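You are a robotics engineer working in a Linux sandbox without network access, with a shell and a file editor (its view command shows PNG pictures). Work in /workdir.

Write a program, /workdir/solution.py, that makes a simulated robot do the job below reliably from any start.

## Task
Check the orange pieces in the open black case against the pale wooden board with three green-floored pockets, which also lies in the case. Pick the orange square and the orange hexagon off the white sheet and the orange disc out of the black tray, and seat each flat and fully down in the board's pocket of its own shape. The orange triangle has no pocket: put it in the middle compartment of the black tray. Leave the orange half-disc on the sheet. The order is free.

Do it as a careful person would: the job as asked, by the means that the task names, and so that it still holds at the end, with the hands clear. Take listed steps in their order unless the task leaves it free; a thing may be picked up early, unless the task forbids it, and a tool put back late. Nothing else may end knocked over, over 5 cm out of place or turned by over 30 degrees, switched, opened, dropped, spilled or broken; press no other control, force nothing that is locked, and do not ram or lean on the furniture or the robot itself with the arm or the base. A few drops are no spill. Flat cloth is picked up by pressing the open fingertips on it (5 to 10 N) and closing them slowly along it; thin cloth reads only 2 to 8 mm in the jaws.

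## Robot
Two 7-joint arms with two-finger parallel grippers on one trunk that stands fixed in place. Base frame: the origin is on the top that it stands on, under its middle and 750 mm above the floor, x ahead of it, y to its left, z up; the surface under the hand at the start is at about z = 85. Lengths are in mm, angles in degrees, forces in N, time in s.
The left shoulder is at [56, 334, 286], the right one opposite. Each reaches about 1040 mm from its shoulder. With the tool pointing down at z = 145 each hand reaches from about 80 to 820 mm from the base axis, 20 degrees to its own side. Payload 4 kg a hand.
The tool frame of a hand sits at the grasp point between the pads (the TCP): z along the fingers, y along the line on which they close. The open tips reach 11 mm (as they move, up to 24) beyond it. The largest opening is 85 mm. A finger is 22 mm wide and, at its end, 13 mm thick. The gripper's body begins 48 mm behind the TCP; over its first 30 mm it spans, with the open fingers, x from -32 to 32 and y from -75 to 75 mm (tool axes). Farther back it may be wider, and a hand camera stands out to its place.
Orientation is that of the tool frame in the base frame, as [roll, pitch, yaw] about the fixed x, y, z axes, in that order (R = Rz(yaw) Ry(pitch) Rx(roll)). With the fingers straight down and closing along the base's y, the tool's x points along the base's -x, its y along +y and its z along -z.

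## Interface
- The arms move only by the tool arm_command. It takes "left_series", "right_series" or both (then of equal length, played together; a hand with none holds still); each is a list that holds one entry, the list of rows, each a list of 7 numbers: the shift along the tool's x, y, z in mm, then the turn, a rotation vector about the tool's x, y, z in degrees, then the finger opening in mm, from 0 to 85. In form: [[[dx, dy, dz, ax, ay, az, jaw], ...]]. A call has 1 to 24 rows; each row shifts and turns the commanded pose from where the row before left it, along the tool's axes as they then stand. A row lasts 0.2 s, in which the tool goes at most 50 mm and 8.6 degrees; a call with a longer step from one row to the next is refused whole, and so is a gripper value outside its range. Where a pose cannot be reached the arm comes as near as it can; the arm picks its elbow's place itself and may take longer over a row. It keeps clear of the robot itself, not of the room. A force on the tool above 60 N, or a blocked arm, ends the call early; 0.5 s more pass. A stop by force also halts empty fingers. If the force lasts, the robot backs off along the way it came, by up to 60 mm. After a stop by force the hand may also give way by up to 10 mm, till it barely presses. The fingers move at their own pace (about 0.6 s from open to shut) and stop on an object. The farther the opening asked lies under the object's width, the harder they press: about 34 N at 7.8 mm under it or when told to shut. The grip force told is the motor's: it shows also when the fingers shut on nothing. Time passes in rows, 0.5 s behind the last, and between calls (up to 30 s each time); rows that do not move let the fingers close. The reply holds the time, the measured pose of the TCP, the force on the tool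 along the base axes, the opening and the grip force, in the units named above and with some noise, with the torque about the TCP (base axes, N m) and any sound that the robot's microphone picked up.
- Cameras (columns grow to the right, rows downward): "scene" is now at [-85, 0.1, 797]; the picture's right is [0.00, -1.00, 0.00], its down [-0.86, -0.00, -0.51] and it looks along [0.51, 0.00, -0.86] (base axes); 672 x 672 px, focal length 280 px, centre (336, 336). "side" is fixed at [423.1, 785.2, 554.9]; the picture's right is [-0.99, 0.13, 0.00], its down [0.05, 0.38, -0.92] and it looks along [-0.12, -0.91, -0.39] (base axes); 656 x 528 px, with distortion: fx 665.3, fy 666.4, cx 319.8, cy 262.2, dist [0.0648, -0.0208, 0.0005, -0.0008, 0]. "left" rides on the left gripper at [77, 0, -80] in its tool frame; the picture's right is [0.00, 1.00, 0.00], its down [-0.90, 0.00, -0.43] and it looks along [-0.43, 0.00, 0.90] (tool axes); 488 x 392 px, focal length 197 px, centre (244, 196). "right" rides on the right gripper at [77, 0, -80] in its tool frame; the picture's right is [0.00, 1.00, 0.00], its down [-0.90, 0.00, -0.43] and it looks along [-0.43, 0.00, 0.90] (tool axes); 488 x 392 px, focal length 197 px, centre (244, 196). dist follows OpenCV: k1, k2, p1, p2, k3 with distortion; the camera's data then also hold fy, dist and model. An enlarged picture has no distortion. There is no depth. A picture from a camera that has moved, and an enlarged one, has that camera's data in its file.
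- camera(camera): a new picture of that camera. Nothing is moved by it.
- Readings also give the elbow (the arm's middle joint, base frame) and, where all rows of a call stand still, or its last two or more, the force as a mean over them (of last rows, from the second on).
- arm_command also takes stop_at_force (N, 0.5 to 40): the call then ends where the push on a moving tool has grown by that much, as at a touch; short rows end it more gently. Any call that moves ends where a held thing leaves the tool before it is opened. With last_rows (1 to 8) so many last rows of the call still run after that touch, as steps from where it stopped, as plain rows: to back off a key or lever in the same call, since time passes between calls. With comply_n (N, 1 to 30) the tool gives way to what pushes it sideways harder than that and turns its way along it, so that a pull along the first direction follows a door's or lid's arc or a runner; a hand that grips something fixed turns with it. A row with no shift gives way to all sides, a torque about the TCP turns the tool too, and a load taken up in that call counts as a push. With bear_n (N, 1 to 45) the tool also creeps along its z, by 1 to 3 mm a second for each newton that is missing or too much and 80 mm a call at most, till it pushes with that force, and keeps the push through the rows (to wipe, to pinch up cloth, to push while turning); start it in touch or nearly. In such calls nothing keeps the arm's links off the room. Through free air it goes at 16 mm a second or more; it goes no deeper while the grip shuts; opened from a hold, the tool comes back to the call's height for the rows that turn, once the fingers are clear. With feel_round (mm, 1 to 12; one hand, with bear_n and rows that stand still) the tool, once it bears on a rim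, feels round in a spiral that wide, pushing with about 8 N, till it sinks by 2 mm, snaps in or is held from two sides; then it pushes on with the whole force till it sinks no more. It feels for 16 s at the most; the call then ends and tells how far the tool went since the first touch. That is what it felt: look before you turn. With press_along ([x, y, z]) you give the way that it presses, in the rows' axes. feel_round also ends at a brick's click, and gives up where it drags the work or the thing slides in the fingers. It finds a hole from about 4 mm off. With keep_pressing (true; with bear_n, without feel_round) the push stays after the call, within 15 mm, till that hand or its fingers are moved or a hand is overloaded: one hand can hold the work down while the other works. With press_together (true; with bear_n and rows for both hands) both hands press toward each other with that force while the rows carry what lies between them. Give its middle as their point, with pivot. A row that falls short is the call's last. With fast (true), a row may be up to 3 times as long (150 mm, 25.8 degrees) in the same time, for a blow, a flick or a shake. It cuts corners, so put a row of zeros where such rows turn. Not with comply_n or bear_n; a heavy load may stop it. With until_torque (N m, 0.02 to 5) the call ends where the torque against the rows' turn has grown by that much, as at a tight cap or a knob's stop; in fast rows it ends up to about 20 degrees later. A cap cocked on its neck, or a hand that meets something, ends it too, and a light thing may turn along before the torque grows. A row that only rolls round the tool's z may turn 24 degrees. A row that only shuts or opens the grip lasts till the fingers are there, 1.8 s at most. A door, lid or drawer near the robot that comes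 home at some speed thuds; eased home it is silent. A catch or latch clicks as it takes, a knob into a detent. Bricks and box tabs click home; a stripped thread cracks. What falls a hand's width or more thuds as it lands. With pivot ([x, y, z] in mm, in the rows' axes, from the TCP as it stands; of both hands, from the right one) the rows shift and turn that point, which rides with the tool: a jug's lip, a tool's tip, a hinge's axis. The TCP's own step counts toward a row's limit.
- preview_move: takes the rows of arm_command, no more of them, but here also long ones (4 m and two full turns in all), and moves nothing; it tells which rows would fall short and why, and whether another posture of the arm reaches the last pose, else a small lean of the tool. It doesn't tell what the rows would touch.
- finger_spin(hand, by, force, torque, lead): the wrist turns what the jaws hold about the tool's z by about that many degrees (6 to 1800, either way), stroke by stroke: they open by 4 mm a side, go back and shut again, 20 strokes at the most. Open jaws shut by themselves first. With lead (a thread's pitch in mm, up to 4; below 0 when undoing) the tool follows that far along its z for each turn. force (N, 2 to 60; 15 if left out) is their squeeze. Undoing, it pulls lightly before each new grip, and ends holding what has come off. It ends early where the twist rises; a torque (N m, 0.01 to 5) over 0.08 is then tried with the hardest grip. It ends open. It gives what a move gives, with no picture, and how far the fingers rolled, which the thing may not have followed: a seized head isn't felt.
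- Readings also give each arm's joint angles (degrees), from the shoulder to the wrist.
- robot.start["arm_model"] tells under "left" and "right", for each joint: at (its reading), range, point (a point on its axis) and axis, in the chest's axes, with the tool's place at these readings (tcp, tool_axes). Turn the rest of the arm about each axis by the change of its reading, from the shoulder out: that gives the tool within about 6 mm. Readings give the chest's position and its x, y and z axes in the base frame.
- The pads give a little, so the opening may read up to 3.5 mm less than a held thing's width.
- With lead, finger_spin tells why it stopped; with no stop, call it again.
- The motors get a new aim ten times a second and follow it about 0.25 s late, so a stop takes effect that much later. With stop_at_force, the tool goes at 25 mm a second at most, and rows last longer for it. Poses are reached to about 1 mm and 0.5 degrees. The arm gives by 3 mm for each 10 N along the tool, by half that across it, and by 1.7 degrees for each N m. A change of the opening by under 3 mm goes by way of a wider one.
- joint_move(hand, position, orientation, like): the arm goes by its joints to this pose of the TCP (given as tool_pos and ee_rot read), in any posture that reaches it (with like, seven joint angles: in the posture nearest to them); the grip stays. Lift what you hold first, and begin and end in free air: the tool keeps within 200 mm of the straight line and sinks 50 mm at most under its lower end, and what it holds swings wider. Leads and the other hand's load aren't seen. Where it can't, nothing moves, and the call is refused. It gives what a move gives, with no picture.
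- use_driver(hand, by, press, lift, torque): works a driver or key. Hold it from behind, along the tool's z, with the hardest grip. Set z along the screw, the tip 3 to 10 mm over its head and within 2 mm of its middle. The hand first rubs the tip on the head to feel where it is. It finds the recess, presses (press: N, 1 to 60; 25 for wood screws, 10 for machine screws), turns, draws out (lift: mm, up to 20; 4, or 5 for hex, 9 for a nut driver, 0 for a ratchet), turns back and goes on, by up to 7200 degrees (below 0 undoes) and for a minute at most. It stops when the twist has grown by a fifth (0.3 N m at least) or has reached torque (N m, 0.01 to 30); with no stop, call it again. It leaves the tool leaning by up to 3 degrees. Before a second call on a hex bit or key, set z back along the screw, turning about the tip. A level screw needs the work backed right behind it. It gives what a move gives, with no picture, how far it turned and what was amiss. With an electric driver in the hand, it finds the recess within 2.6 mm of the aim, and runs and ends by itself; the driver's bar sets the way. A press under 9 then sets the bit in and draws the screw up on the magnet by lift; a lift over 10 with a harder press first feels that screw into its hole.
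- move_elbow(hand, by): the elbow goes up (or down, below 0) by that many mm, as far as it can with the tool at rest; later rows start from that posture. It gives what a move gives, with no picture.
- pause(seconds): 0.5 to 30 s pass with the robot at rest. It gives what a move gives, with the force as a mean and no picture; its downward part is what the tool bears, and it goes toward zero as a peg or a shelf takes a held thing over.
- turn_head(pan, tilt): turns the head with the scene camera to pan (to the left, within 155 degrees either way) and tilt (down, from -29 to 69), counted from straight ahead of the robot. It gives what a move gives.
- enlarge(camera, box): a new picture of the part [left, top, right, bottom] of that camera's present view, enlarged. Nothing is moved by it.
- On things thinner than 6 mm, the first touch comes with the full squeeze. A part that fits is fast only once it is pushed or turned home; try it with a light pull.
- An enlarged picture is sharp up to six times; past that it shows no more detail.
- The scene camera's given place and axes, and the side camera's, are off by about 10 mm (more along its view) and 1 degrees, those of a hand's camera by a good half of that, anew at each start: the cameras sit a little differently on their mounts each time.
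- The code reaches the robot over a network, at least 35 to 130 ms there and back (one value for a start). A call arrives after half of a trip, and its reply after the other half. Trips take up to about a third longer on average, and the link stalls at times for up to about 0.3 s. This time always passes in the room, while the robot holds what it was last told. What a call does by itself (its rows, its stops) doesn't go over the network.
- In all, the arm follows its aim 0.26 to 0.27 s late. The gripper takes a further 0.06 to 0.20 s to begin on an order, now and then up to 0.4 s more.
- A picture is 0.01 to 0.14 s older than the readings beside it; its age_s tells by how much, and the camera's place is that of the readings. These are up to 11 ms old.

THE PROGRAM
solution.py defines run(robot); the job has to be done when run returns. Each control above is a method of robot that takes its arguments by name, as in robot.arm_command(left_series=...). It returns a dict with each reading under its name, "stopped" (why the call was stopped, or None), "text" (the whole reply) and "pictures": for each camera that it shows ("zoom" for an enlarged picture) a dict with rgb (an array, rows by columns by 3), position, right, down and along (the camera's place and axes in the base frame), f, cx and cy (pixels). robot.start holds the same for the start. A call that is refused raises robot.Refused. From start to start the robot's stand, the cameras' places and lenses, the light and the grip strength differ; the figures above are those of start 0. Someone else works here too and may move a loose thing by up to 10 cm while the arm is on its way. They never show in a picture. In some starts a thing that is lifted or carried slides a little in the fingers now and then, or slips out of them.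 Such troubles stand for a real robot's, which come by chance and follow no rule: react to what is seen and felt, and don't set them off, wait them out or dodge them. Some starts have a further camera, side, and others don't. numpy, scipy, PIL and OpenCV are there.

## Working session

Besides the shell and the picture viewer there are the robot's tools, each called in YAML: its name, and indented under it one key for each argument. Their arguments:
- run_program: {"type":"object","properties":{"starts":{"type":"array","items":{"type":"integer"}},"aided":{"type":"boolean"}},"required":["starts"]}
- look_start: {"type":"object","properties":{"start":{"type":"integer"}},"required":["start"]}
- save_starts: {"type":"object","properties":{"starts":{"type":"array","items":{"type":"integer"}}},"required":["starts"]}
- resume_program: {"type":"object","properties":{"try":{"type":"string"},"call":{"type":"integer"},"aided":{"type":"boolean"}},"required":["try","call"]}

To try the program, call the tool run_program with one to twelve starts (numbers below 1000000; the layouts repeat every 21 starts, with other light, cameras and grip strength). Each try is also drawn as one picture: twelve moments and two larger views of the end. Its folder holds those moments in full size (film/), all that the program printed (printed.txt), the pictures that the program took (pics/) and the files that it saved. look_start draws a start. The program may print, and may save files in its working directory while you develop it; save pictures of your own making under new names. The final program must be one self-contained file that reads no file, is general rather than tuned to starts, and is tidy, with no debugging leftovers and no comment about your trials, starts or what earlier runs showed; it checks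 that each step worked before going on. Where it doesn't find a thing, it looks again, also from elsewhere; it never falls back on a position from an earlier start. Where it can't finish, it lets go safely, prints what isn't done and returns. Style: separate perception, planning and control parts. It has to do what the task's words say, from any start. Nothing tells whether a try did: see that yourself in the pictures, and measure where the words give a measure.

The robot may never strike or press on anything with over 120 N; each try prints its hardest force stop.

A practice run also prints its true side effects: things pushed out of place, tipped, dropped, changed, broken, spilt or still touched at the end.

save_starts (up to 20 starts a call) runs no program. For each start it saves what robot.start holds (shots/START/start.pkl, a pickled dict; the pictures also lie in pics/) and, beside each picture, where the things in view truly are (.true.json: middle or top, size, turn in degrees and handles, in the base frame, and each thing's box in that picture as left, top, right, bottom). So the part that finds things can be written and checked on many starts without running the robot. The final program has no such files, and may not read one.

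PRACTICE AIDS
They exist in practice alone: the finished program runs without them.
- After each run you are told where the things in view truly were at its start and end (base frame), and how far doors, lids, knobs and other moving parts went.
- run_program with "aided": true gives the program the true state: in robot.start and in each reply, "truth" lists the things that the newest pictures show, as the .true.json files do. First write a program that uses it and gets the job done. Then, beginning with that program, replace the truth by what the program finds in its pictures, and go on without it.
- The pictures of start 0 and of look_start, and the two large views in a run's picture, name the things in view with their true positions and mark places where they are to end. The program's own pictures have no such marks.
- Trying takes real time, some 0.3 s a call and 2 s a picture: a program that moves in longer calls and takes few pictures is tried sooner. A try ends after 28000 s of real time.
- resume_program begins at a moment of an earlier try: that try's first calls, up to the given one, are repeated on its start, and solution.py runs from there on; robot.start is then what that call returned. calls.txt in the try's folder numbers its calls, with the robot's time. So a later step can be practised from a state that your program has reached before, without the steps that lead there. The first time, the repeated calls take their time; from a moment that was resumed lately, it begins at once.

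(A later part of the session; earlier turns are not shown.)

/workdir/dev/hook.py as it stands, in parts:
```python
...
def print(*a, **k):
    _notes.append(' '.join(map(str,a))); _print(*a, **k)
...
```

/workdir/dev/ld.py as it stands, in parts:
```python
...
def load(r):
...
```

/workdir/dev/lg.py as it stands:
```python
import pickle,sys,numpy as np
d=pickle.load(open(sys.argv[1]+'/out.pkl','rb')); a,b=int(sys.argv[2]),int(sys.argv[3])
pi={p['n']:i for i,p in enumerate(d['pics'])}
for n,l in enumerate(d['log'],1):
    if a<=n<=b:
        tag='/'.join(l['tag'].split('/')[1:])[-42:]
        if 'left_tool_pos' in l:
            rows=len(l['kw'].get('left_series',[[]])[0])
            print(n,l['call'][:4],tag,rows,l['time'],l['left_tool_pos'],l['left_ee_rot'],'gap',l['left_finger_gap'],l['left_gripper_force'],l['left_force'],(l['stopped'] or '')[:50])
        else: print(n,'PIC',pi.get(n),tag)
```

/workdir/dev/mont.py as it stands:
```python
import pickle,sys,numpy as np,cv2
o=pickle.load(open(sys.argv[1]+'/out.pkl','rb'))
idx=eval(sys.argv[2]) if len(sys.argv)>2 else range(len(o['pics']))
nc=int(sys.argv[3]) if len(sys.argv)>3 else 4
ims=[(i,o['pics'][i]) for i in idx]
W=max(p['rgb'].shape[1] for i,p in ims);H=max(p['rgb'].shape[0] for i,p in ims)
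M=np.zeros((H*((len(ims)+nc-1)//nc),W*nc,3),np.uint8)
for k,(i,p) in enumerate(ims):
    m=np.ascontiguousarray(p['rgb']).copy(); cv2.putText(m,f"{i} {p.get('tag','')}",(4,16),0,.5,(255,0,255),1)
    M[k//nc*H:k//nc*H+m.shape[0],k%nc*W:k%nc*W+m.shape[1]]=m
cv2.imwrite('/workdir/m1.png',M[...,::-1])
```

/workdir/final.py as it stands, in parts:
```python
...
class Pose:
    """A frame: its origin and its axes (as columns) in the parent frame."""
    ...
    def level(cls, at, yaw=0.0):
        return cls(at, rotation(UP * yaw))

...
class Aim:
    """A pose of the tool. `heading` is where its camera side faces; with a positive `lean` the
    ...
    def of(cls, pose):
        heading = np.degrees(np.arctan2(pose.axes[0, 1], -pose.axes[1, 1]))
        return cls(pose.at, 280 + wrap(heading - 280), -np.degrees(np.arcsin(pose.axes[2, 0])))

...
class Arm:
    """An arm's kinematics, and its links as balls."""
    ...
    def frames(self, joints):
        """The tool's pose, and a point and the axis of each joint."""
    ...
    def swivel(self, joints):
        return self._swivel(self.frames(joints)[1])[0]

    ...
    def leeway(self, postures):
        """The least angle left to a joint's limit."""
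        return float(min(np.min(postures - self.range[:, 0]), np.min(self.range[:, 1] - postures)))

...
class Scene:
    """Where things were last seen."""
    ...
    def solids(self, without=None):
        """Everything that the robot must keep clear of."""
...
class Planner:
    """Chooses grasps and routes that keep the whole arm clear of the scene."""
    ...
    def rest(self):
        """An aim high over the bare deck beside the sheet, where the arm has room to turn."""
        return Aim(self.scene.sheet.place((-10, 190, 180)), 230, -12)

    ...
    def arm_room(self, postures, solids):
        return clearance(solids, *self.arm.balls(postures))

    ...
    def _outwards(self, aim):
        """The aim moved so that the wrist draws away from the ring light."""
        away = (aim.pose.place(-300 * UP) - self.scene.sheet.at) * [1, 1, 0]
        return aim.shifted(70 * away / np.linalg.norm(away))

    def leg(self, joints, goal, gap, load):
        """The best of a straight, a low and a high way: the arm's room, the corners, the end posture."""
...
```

```bash
cd /workdir && python3 dev/lg.py runs/013_start3 286 292 | cut -c1-170; python3 dev/lg.py runs/013_start3 428 440 | cut -c1-170; python3 dev/mont.py runs/013_start3 "[46,47,48,69,105,106,114,116]" 4
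```

```text
286 arm_ pick/travel/follow 15 508.9 [609.6, 70.1, 150.3] [-179.9, -0.1, -179.4] gap 47.0 0.2 [0.5, 0.7, 0.6] 
287 PIC 69 pick/look_at
288 arm_ pick/settle/follow 9 510.9 [608.8, 71.3, 137.1] [-179.6, -0.1, -179.4] gap 47.0 0.2 [-0.5, -0.4, 2.0] stopped in row 6 (left hand): the force on the too
289 arm_ recover/rise/follow 6 512.8 [609.5, 71.9, 153.5] [179.6, 0.0, -179.3] gap 47.0 0.1 [0.4, -0.7, 0.3] 
290 arm_ survey/pictures_of/travel/follow 13 516.7 [430.5, 157.5, 153.5] [-179.9, -10.0, -134.8] gap 47.0 0.1 [0.2, -0.4, -0.3] 
291 arm_ survey/pictures_of/travel/follow 13 520.0 [278.3, 88.6, 208.4] [180.0, -19.9, -90.3] gap 47.0 0.1 [1.3, 0.6, -0.1] 
292 arm_ survey/pictures_of/grip 1 521.2 [278.4, 88.6, 208.3] [180.0, -19.9, -90.3] gap 85.0 0.0 [-1.1, 0.2, 0.3] 
428 PIC 105 pick/look_at
429 arm_ pick/settle/follow 9 803.5 [605.5, 70.8, 115.7] [-179.9, -9.7, -89.8] gap 51.1 0.2 [-0.3, 0.0, -0.1] 
430 arm_ pick/settle/shift 1 804.3 [606.5, 70.6, 116.1] [-179.9, -9.7, -89.8] gap 51.1 0.0 [-0.5, -0.5, -0.4] 
431 arm_ pick/touch_down/shift 6 806.1 [606.7, 69.6, 111.1] [180.0, -9.7, -89.7] gap 51.1 0.1 [0.7, 0.4, 0.3] stopped in row 6 (left hand): the force on the too
432 arm_ pick/shift 1 807.0 [606.2, 69.7, 114.6] [-179.9, -9.7, -89.7] gap 51.1 0.0 [-0.1, -0.2, 0.0] 
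433 arm_ pick/squeeze/grip 1 808.0 [606.2, 69.8, 114.9] [-179.9, -9.7, -89.8] gap 40.9 23.7 [0.2, 0.2, -0.1] 
434 arm_ pick/rise/follow 8 810.3 [606.6, 70.5, 150.9] [-179.9, -9.7, -89.8] gap 40.9 23.3 [-0.9, 0.5, 0.5] 
435 PIC 106 pick/look_at_load/look_at
436 arm_ put/bring_over/travel/follow 6 813.0 [587.1, 131.2, 156.8] [179.7, -9.7, -89.7] gap 40.9 23.2 [0.1, 0.2, -0.1] 
437 arm_ put/bring_over/travel/follow 10 815.7 [435.1, 73.1, 143.9] [-179.9, -9.6, -59.9] gap 40.9 20.0 [0.5, 0.7, 0.7] 
438 move ng_over/travel/swing_elbow_out/raise_elbow 0 817.2 [434.7, 71.8, 144.0] [-179.9, -9.6, -59.9] gap 40.9 20.9 [0.1, 0.4, -1.1] 
439 arm_ put/bring_over/travel/follow 13 820.5 [279.8, 21.0, 130.9] [-180.0, -8.8, -29.7] gap 40.9 20.7 [0.1, -0.1, 0.0] 
440 move put/bring_over/swing_elbow_out/raise_elbow 0 822.0 [279.9, 20.9, 130.8] [-180.0, -8.8, -29.7] gap 40.9 20.6 [0.1, -1.8, 0.0] 
```

View /workdir/m1.png

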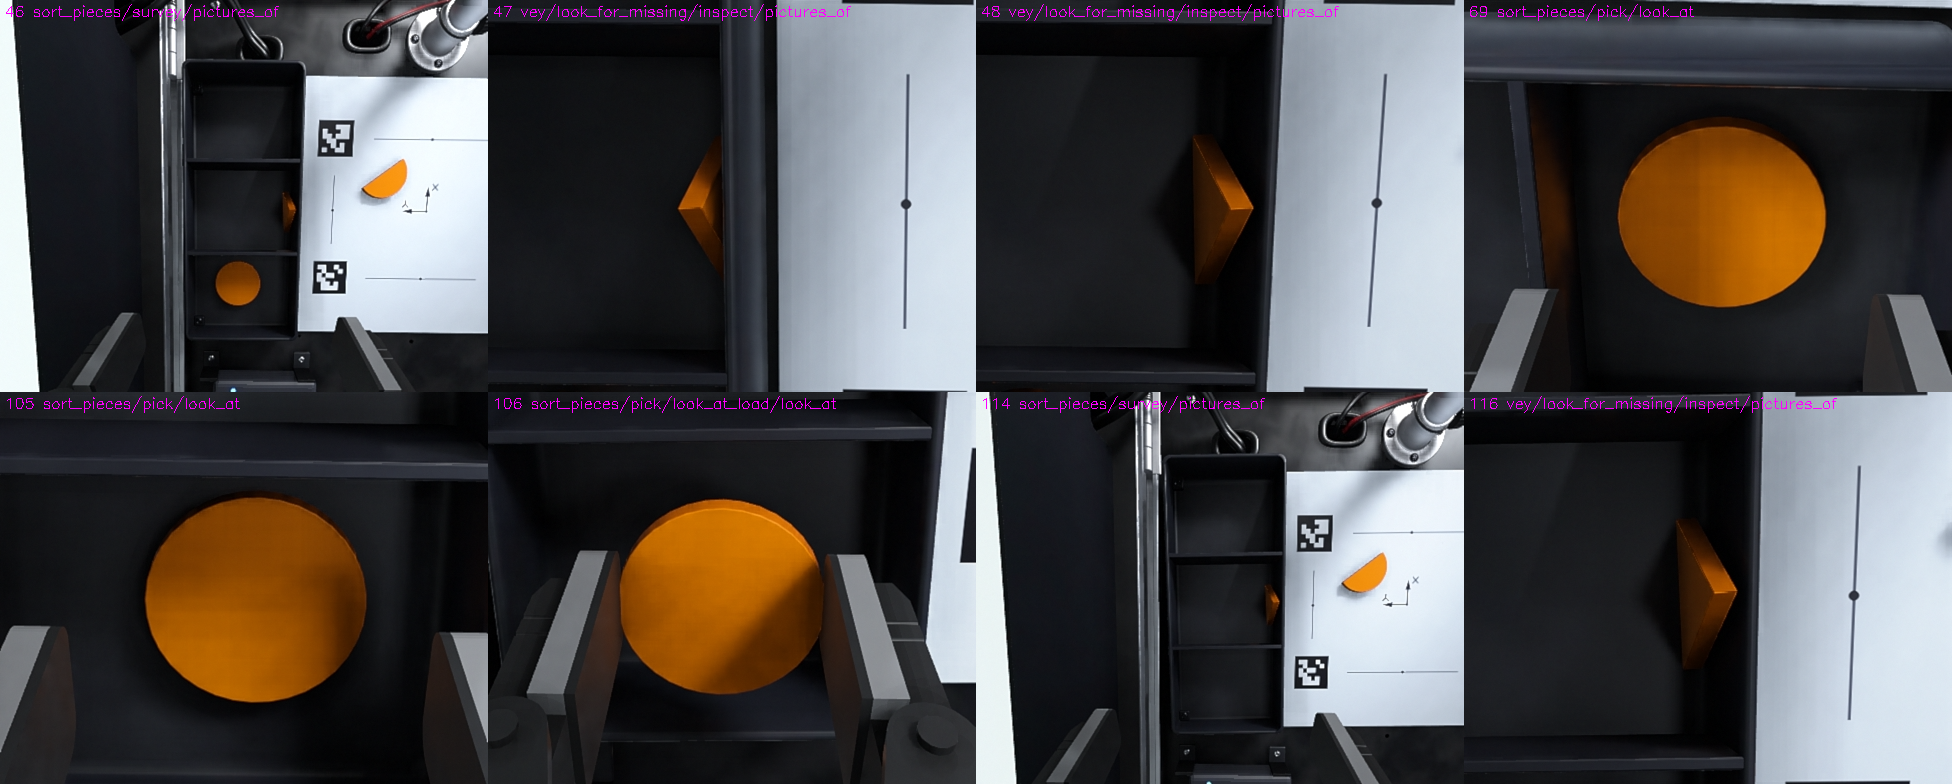

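```bash
cd /workdir && grep -v "no clear way" runs/013_start6/notes.txt | tail -14 | cut -c1-130; python3 dev/lg.py runs/013_start6 257 264 | cut -c1-200; python3 - <<'E'
import pickle
d=pickle.load(open('/workdir/runs/013_start6/out.pkl','rb'))
for l in d['log'][-8:]:
    if 'left_joint angles' in l: print(l['call'],l['left_joint angles'],l['left_elbow'], l['text'][:300] if 'short' in l['text'] or 'reach' in l['text'] else '')
print(d['start']['arm_model']['left']['range'])
E
```

```text
223/54     look disc [617.6  69.5 128.1] -13.78 0.2 1.0
Looking again: STRESS drop disc tray -30 48.
233/56  board [278.4  20.2  94.6] -0.13 0.95
237/57  sheet [449.6  -0.7  87.7] -0.05 1.0
240/58  tray [617.5   1.2 116.9] 0.77
240/58    half-disc [487.5 -24.6  92.9] 126.91 0.0 False
240/58    hexagon [278.7 -50.1  96.1] 0.56 0.0 True
240/58    square [279.2  91.   95.9] -0.32 0.01 True
244/60  inspected [584.6  53.3  92.9] 2 ['disc']
244/60    disc [588.3  49.3 121.2] -3.97 1.11 False
248/62  inspected [607.1  54.8  92.9] 2 []
Looking again: the left arm fell short of its aim.
Not done: hexagon, triangle, disc not in place.
cpu 277 time 471.0 calls 264 pics 67
257 arm_ look_for_missing/pictures_of/travel/follow 11 458.9 [316.6, -29.7, 205.5] [179.9, -20.0, -59.8] gap 85.0 0.0 [0.3, -0.8, 0.0] 
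258 PIC 65 survey/look_for_missing/pictures_of
259 move ures_of/travel/swing_elbow_out/raise_elbow 0 460.9 [316.5, -29.9, 205.4] [179.9, -20.0, -59.8] gap 85.0 0.1 [0.1, 0.3, 0.4] 
260 arm_ _missing/inspect/pictures_of/travel/follow 12 463.9 [254.6, -222.8, 153.8] [-179.9, -30.0, -89.9] gap 85.0 0.1 [-0.1, 0.2, -0.7] 
261 PIC 66 urvey/look_for_missing/inspect/pictures_of
262 arm_ _missing/inspect/pictures_of/travel/follow 6 466.4 [191.1, -245.9, 153.5] [-179.9, -30.0, -89.8] gap 85.0 0.1 [0.0, -0.7, -0.7] 
263 arm_ _missing/inspect/pictures_of/travel/follow 10 469.0 [268.8, -277.7, 165.1] [179.9, -17.5, -119.9] gap 85.0 0.1 [-1.0, -0.1, 0.7] 
264 arm_ _missing/inspect/pictures_of/travel/follow 10 471.0 [330.8, -299.7, 174.7] [180.0, -8.2, -142.5] gap 85.0 0.0 [0.0, -0.2, 1.0] 
arm_command [-1.5, 45.2, -89.6, 114.9, 64.9, 59.5, -53.6] [351.4, 348.3, 586.8] 
move_elbow [2.5, 62.8, -105.6, 115.0, 76.7, 81.9, -62.9] [430.6, 328.8, 485.1] 
arm_command [22.7, 75.6, -96.8, 101.9, 92.9, 69.5, -38.9] [438.4, 185.6, 399.6] 
arm_command [31.2, 74.1, -95.2, 102.3, 95.3, 70.7, -48.1] [411.7, 130.3, 407.6] 
arm_command [36.4, 76.9, -97.9, 66.7, 76.4, 85.4, 14.6] [396.4, 98.6, 385.2] 
arm_command [49.8, 76.2, -96.6, 32.5, 80.7, 100.8, 57.4] [330.1, 28.0, 390.2] time: 471.0
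left_tool_pos: [330.8, -299.7, 174.7]
left_ee_rot: [180.0, -8.2, -142.5]
left_force: [0.0, -0.2, 1.0]
left_torque: [-0.03, -0.01, 0.0]
left_finger_gap: 85.0
left_gripper_force: 0.0
left_joint angles: [49.8, 76.2, -96.6, 32.5, 80.7, 100.8, 57.4]
left_elbow: [330.1, 28.0, 390.2]
left hand 
[[-175.0, 175.0], [-126.0, 126.0], [-175.0, 175.0], [2.0, 145.0], [-175.0, 175.0], [-117.0, 117.0], [-175.0, 175.0]]
```

```bash
cd /workdir && cat > dev/t19.py <<'E'
import sys,pickle; sys.path.insert(0,'/workdir')
from final import *
d=pickle.load(open('/workdir/runs/013_start6/out.pkl','rb'))
arm=Arm(d['start'],'left'); sc=Scene(Pose.level((449.6,-.7,87.7),0),Pose.level((278.4,20.2,94.6),0),Pose.level((617.5,1.2,116.9),.7))
P=Planner(arm,sc)
for l in d['log'][-8:]:
    if 'left_joint angles' in l:
        q=np.array(l['left_joint angles']); print(P.arm_room([q],sc.solids()),arm.swivel(q),arm.leeway(q), l['right_tool_pos'], l['right_elbow'])
print(d['log'][-1]['text'][-600:])
for st in [P.rest(),P._outwards(Aim.of(arm.frames(q)[0]))]:
    r=P.leg(q,st,85,None); print(r[0],r[1] and len(r[1]))
E
python3 dev/t19.py; python3 dev/mont.py runs/013_start6 "[58,59,61,62,63,64,65,66]" 4
```

```text
60.0 55.17735565846701 30.099999999999994 [302.2, -379.4, 413.4] [-9.0, -338.2, 700.7]
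60.0 80.63230542867228 30.0 [302.2, -379.3, 413.5] [-9.0, -338.2, 700.7]
53.16770802176859 86.04263455687455 43.099999999999994 [302.2, -379.4, 413.4] [-9.0, -338.2, 700.7]
44.333905027405265 83.77250738631643 42.7 [302.2, -379.3, 413.4] [-9.0, -338.2, 700.7]
27.87708993681524 91.16533602998855 31.599999999999994 [302.2, -379.3, 413.4] [-8.1, -342.6, 700.3]
22.603016711077657 93.59960746963468 16.200000000000003 [302.2, -379.3, 413.4] [-8.1, -342.6, 700.3]
d out of reach, approached as far as the arm can: row 7 (row 7: the arm would meet the other arm; short by 6.0 mm and 2.0 degrees)
right_tool_pos: [302.2, -379.3, 413.4]
right_ee_rot: [-179.9, 0.0, 139.0]
right_force: [-0.2, 0.3, 0.5]
right_torque: [-0.01, 0.0, 0.0]
right_finger_gap: 85.2
right_gripper_force: 0.0
right_joint angles: [3.8, -9.6, 12.3, 95.4, 2.1, 94.1, 147.4]
right_elbow: [-8.1, -342.6, 700.3]
left joints allow a turn about the tool's z of: [110.0, 0.0]
chest position: [0.2, -0.1, 285.8]
chest axes: [[1.0, 0.0, 0.0], [0.0, 1.0, 0.0], [0.0, 0.0, 1.0]]
head pan, tilt: [-5.3, 60.2]
-inf None
-inf None
```

View /workdir/m1.png

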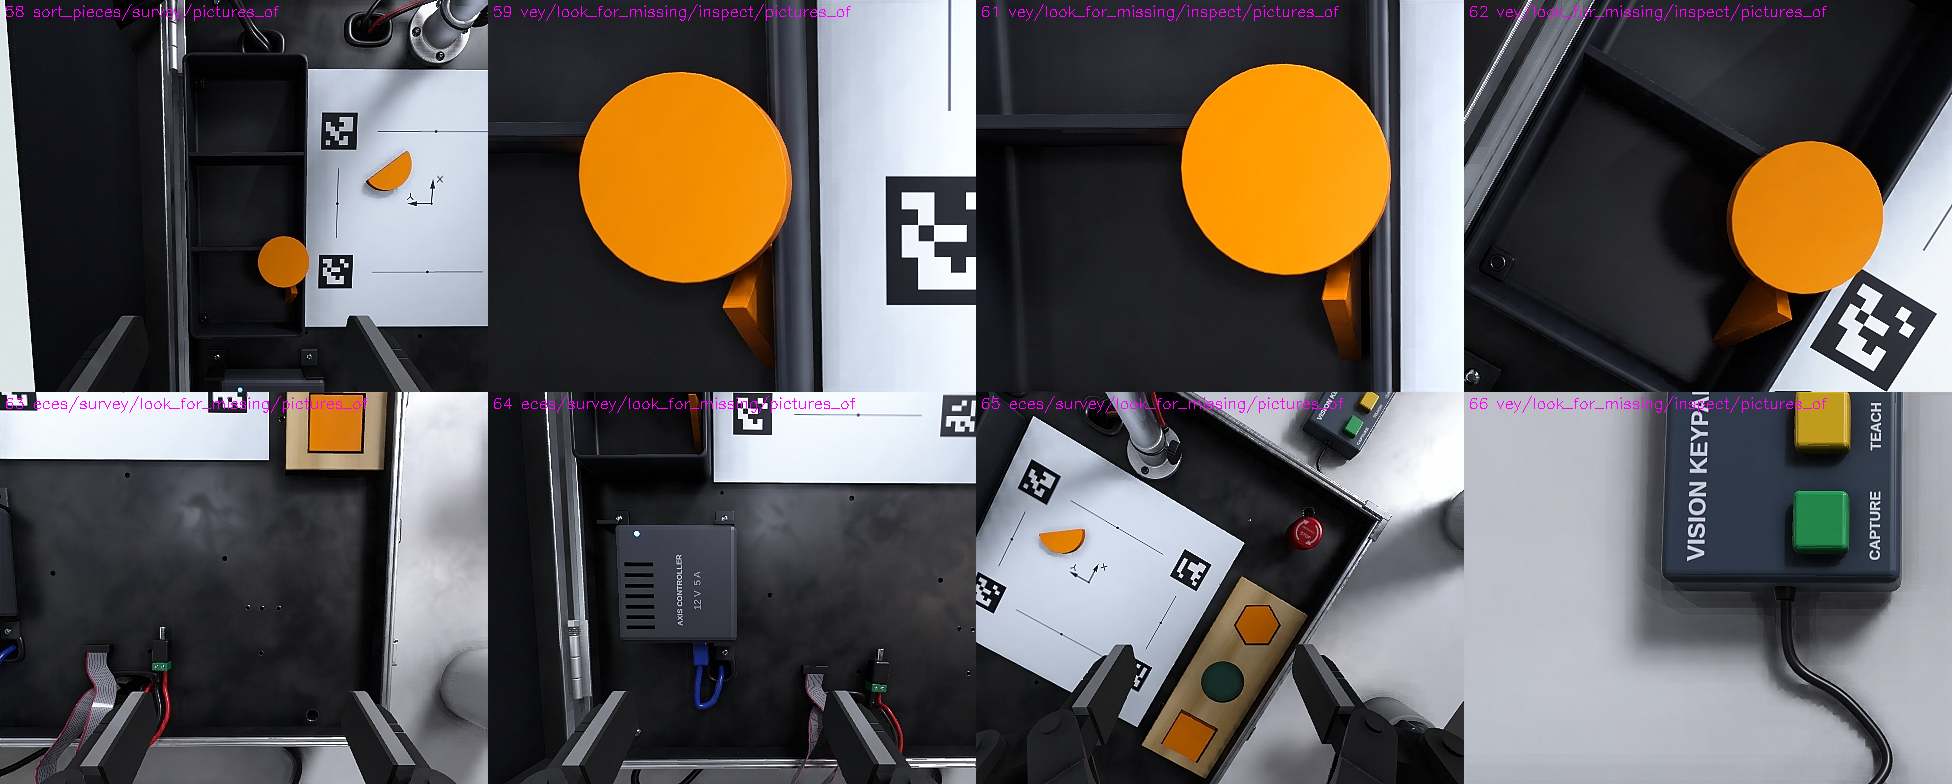

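```bash
cd /workdir && grep -h "look triangle\|STRESS" runs/013_start9/notes.txt runs/013_start4/notes.txt | cut -c1-100; grep -h "hexagon" runs/013_start4/notes.txt | cut -c1-100 | tail -32
```

```text
Looking again: STRESS drop hexagon board 52 -30.
135/36     look triangle [509.8  60.1  92.7] 90.1 0.01 1.0
141/37     look triangle [509.8  60.8 103.8] 90.06 0.14 1.0
Looking again: STRESS drop triangle sheet 112 40.
163/42     look triangle [542.2  14.8  92.7] 12.93 0.01 1.0
170/43     look triangle [542.2  13.4 116.8] 12.89 0.43 1.0
173/44     look triangle [617.9   2.2  95.9] 90.83 0.46 1.0
176/45     look triangle [617.2   1.1  93.4] 90.37 0.41 1.0
179/46     look triangle [617.4   0.8  92.8] 90.3 0.0 1.0
STRESS no aim
Looking again: STRESS drop square board 8 78.
Looking again: STRESS drop hexagon board 48 -60.
206/49     look triangle [459.3 110.1  92.4] 90.09 0.0 1.0
213/50     look triangle [458.8 109.3 103.5] 90.03 0.21 1.0
Looking again: STRESS drop triangle tray -49 20.
243/57     look triangle [484.5  66.4  92.6] 5.36 0.03 1.0
249/58     look triangle [484.3  65.6 104.4] 5.73 0.64 1.0
252/59     look triangle [567.3  51.  121.1] -89.13 1.03 0.97
255/60     look triangle [567.   50.3  93.6] -88.84 0.81 1.0
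258/61     look triangle [567.7  50.7  92.7] -89.37 0.02 1.0
STRESS no aim
Looking again: the fingers did not get down beside the hexagon.
192/44    hexagon [280.6  10.4  96.2] -0.1 12.42 False
202/48  inspected [280.6  10.4  96.2] 2 ['hexagon']
202/48    hexagon [280.4  10.1  96. ] -0.2 11.61 False
231/54    hexagon [280.4  10.3  96.4] -0.23 12.22 False
237/56  inspected [280.4  10.3  96.4] 2 ['hexagon']
237/56    hexagon [280.5  10.2  96.4] -0.22 11.82 False
312/73  GRASP hexagon 329.78 -10 0 10
320/74     look hexagon [280.8  10.2  96.3] -0.78 11.82 1.0
Looking again: the fingers did not get down beside the hexagon.
339/78    hexagon [280.7   9.9  96.5] -0.52 11.54 False
345/80  inspected [280.7   9.9  96.5] 2 ['hexagon']
345/80    hexagon [280.7  10.2  96.6] -0.54 11.31 False
345/80  GRASP hexagon 329.46 -10 0 10
351/81     look hexagon [280.9  10.   96.5] -0.67 11.3 1.0
Looking again: the fingers did not get down beside the hexagon.
370/85    hexagon [280.8  10.   95.9] -0.59 12.05 False
376/87  inspected [280.8  10.   95.9] 2 ['hexagon']
376/87    hexagon [280.8  10.   96.6] -0.65 12.23 False
376/87  GRASP hexagon 329.35 -10 0 10
382/88     look hexagon [281.    9.9  96.5] -0.66 12.22 1.0
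Looking again: the fingers did not get down beside the hexagon.
400/92    hexagon [280.8  10.   96.3] -0.6 12.14 False
406/94  inspected [280.8  10.   96.3] 2 ['hexagon']
406/94    hexagon [280.9  10.   96.8] -0.55 11.74 False
406/94  GRASP hexagon 329.45 -10 0 10
412/95     look hexagon [280.8  10.   96.8] -0.78 11.73 0.98
420/96     look hexagon [281.5   9.8 107.9] -1.21 11.88 0.69
422/97     look hexagon [229.4   0.6 110.9] 0.08 4.78 0.66
426/99     look hexagon [228.3   0.   98.3] 0.53 5.27 0.91
429/100    look hexagon [228.2   0.2  95.6] -0.26 0.01 1.0
445/104   hexagon [228.1   0.5  95.7] -0.17 0.0 True
```

```bash
cd /workdir && python3 dev/mont.py runs/013_start9 "[36,42,37,43]" 4; python3 dev/lg.py runs/013_start4 320 324 | cut -c1-170;  python3 dev/lg.py runs/013_start4 412 419 | cut -c1-170; cp m1.png m2.png; python3 dev/mont.py runs/013_start4 "[74,80,95,96]" 4; python3 -c "
import cv2,numpy as np
cv2.imwrite('/workdir/m1.png',np.vstack([cv2.imread('/workdir/m2.png'),cv2.imread('/workdir/m1.png')]))"
```

```text
320 PIC 74 pick/look_at
321 arm_ pick/settle/follow 5 570.5 [281.0, 11.3, 122.7] [-179.8, -10.0, -30.5] gap 49.0 0.0 [-0.4, -0.9, -0.4] 
322 arm_ pick/settle/shift 1 571.3 [279.4, 11.1, 122.6] [-179.8, -10.0, -30.5] gap 49.0 0.1 [0.0, 0.0, -0.6] 
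323 arm_ pick/touch_down/shift 6 573.2 [278.7, 10.4, 117.1] [-179.9, -9.9, -30.5] gap 49.0 0.2 [-0.9, -0.9, 1.2] stopped in row 6 (left hand): the force on the too
324 arm_ recover/rise/follow 6 575.0 [278.2, 9.6, 138.3] [-179.8, -10.0, -30.5] gap 49.0 0.1 [0.2, -0.3, 0.0] 
412 PIC 95 pick/look_at
413 arm_ pick/settle/follow 5 736.9 [280.4, 11.7, 122.4] [179.9, -10.0, -30.8] gap 48.5 0.0 [-0.3, -1.1, 0.1] 
414 arm_ pick/settle/shift 1 737.7 [279.1, 10.1, 122.2] [179.9, -10.0, -30.9] gap 48.5 0.2 [0.5, -0.3, -0.5] 
415 arm_ pick/settle/shift 1 738.5 [280.1, 11.3, 122.3] [179.8, -10.0, -30.8] gap 48.5 0.0 [0.3, 0.9, 0.3] 
416 arm_ pick/touch_down/shift 6 740.4 [279.1, 11.7, 117.2] [179.8, -10.0, -30.8] gap 48.5 0.0 [0.0, 0.2, 1.6] stopped in row 6 (left hand): the force on the too
417 arm_ pick/shift 1 741.2 [278.2, 11.5, 119.1] [179.9, -10.0, -30.8] gap 48.5 0.0 [-0.6, 0.0, -0.2] 
418 arm_ pick/squeeze/grip 1 742.7 [278.3, 11.5, 119.2] [179.9, -10.0, -30.8] gap 38.4 33.2 [-0.2, -0.6, -0.1] 
419 arm_ pick/rise/follow 5 744.4 [278.7, 11.6, 130.3] [179.9, -10.0, -30.8] gap 38.4 32.8 [0.1, -0.1, 0.4] 
```

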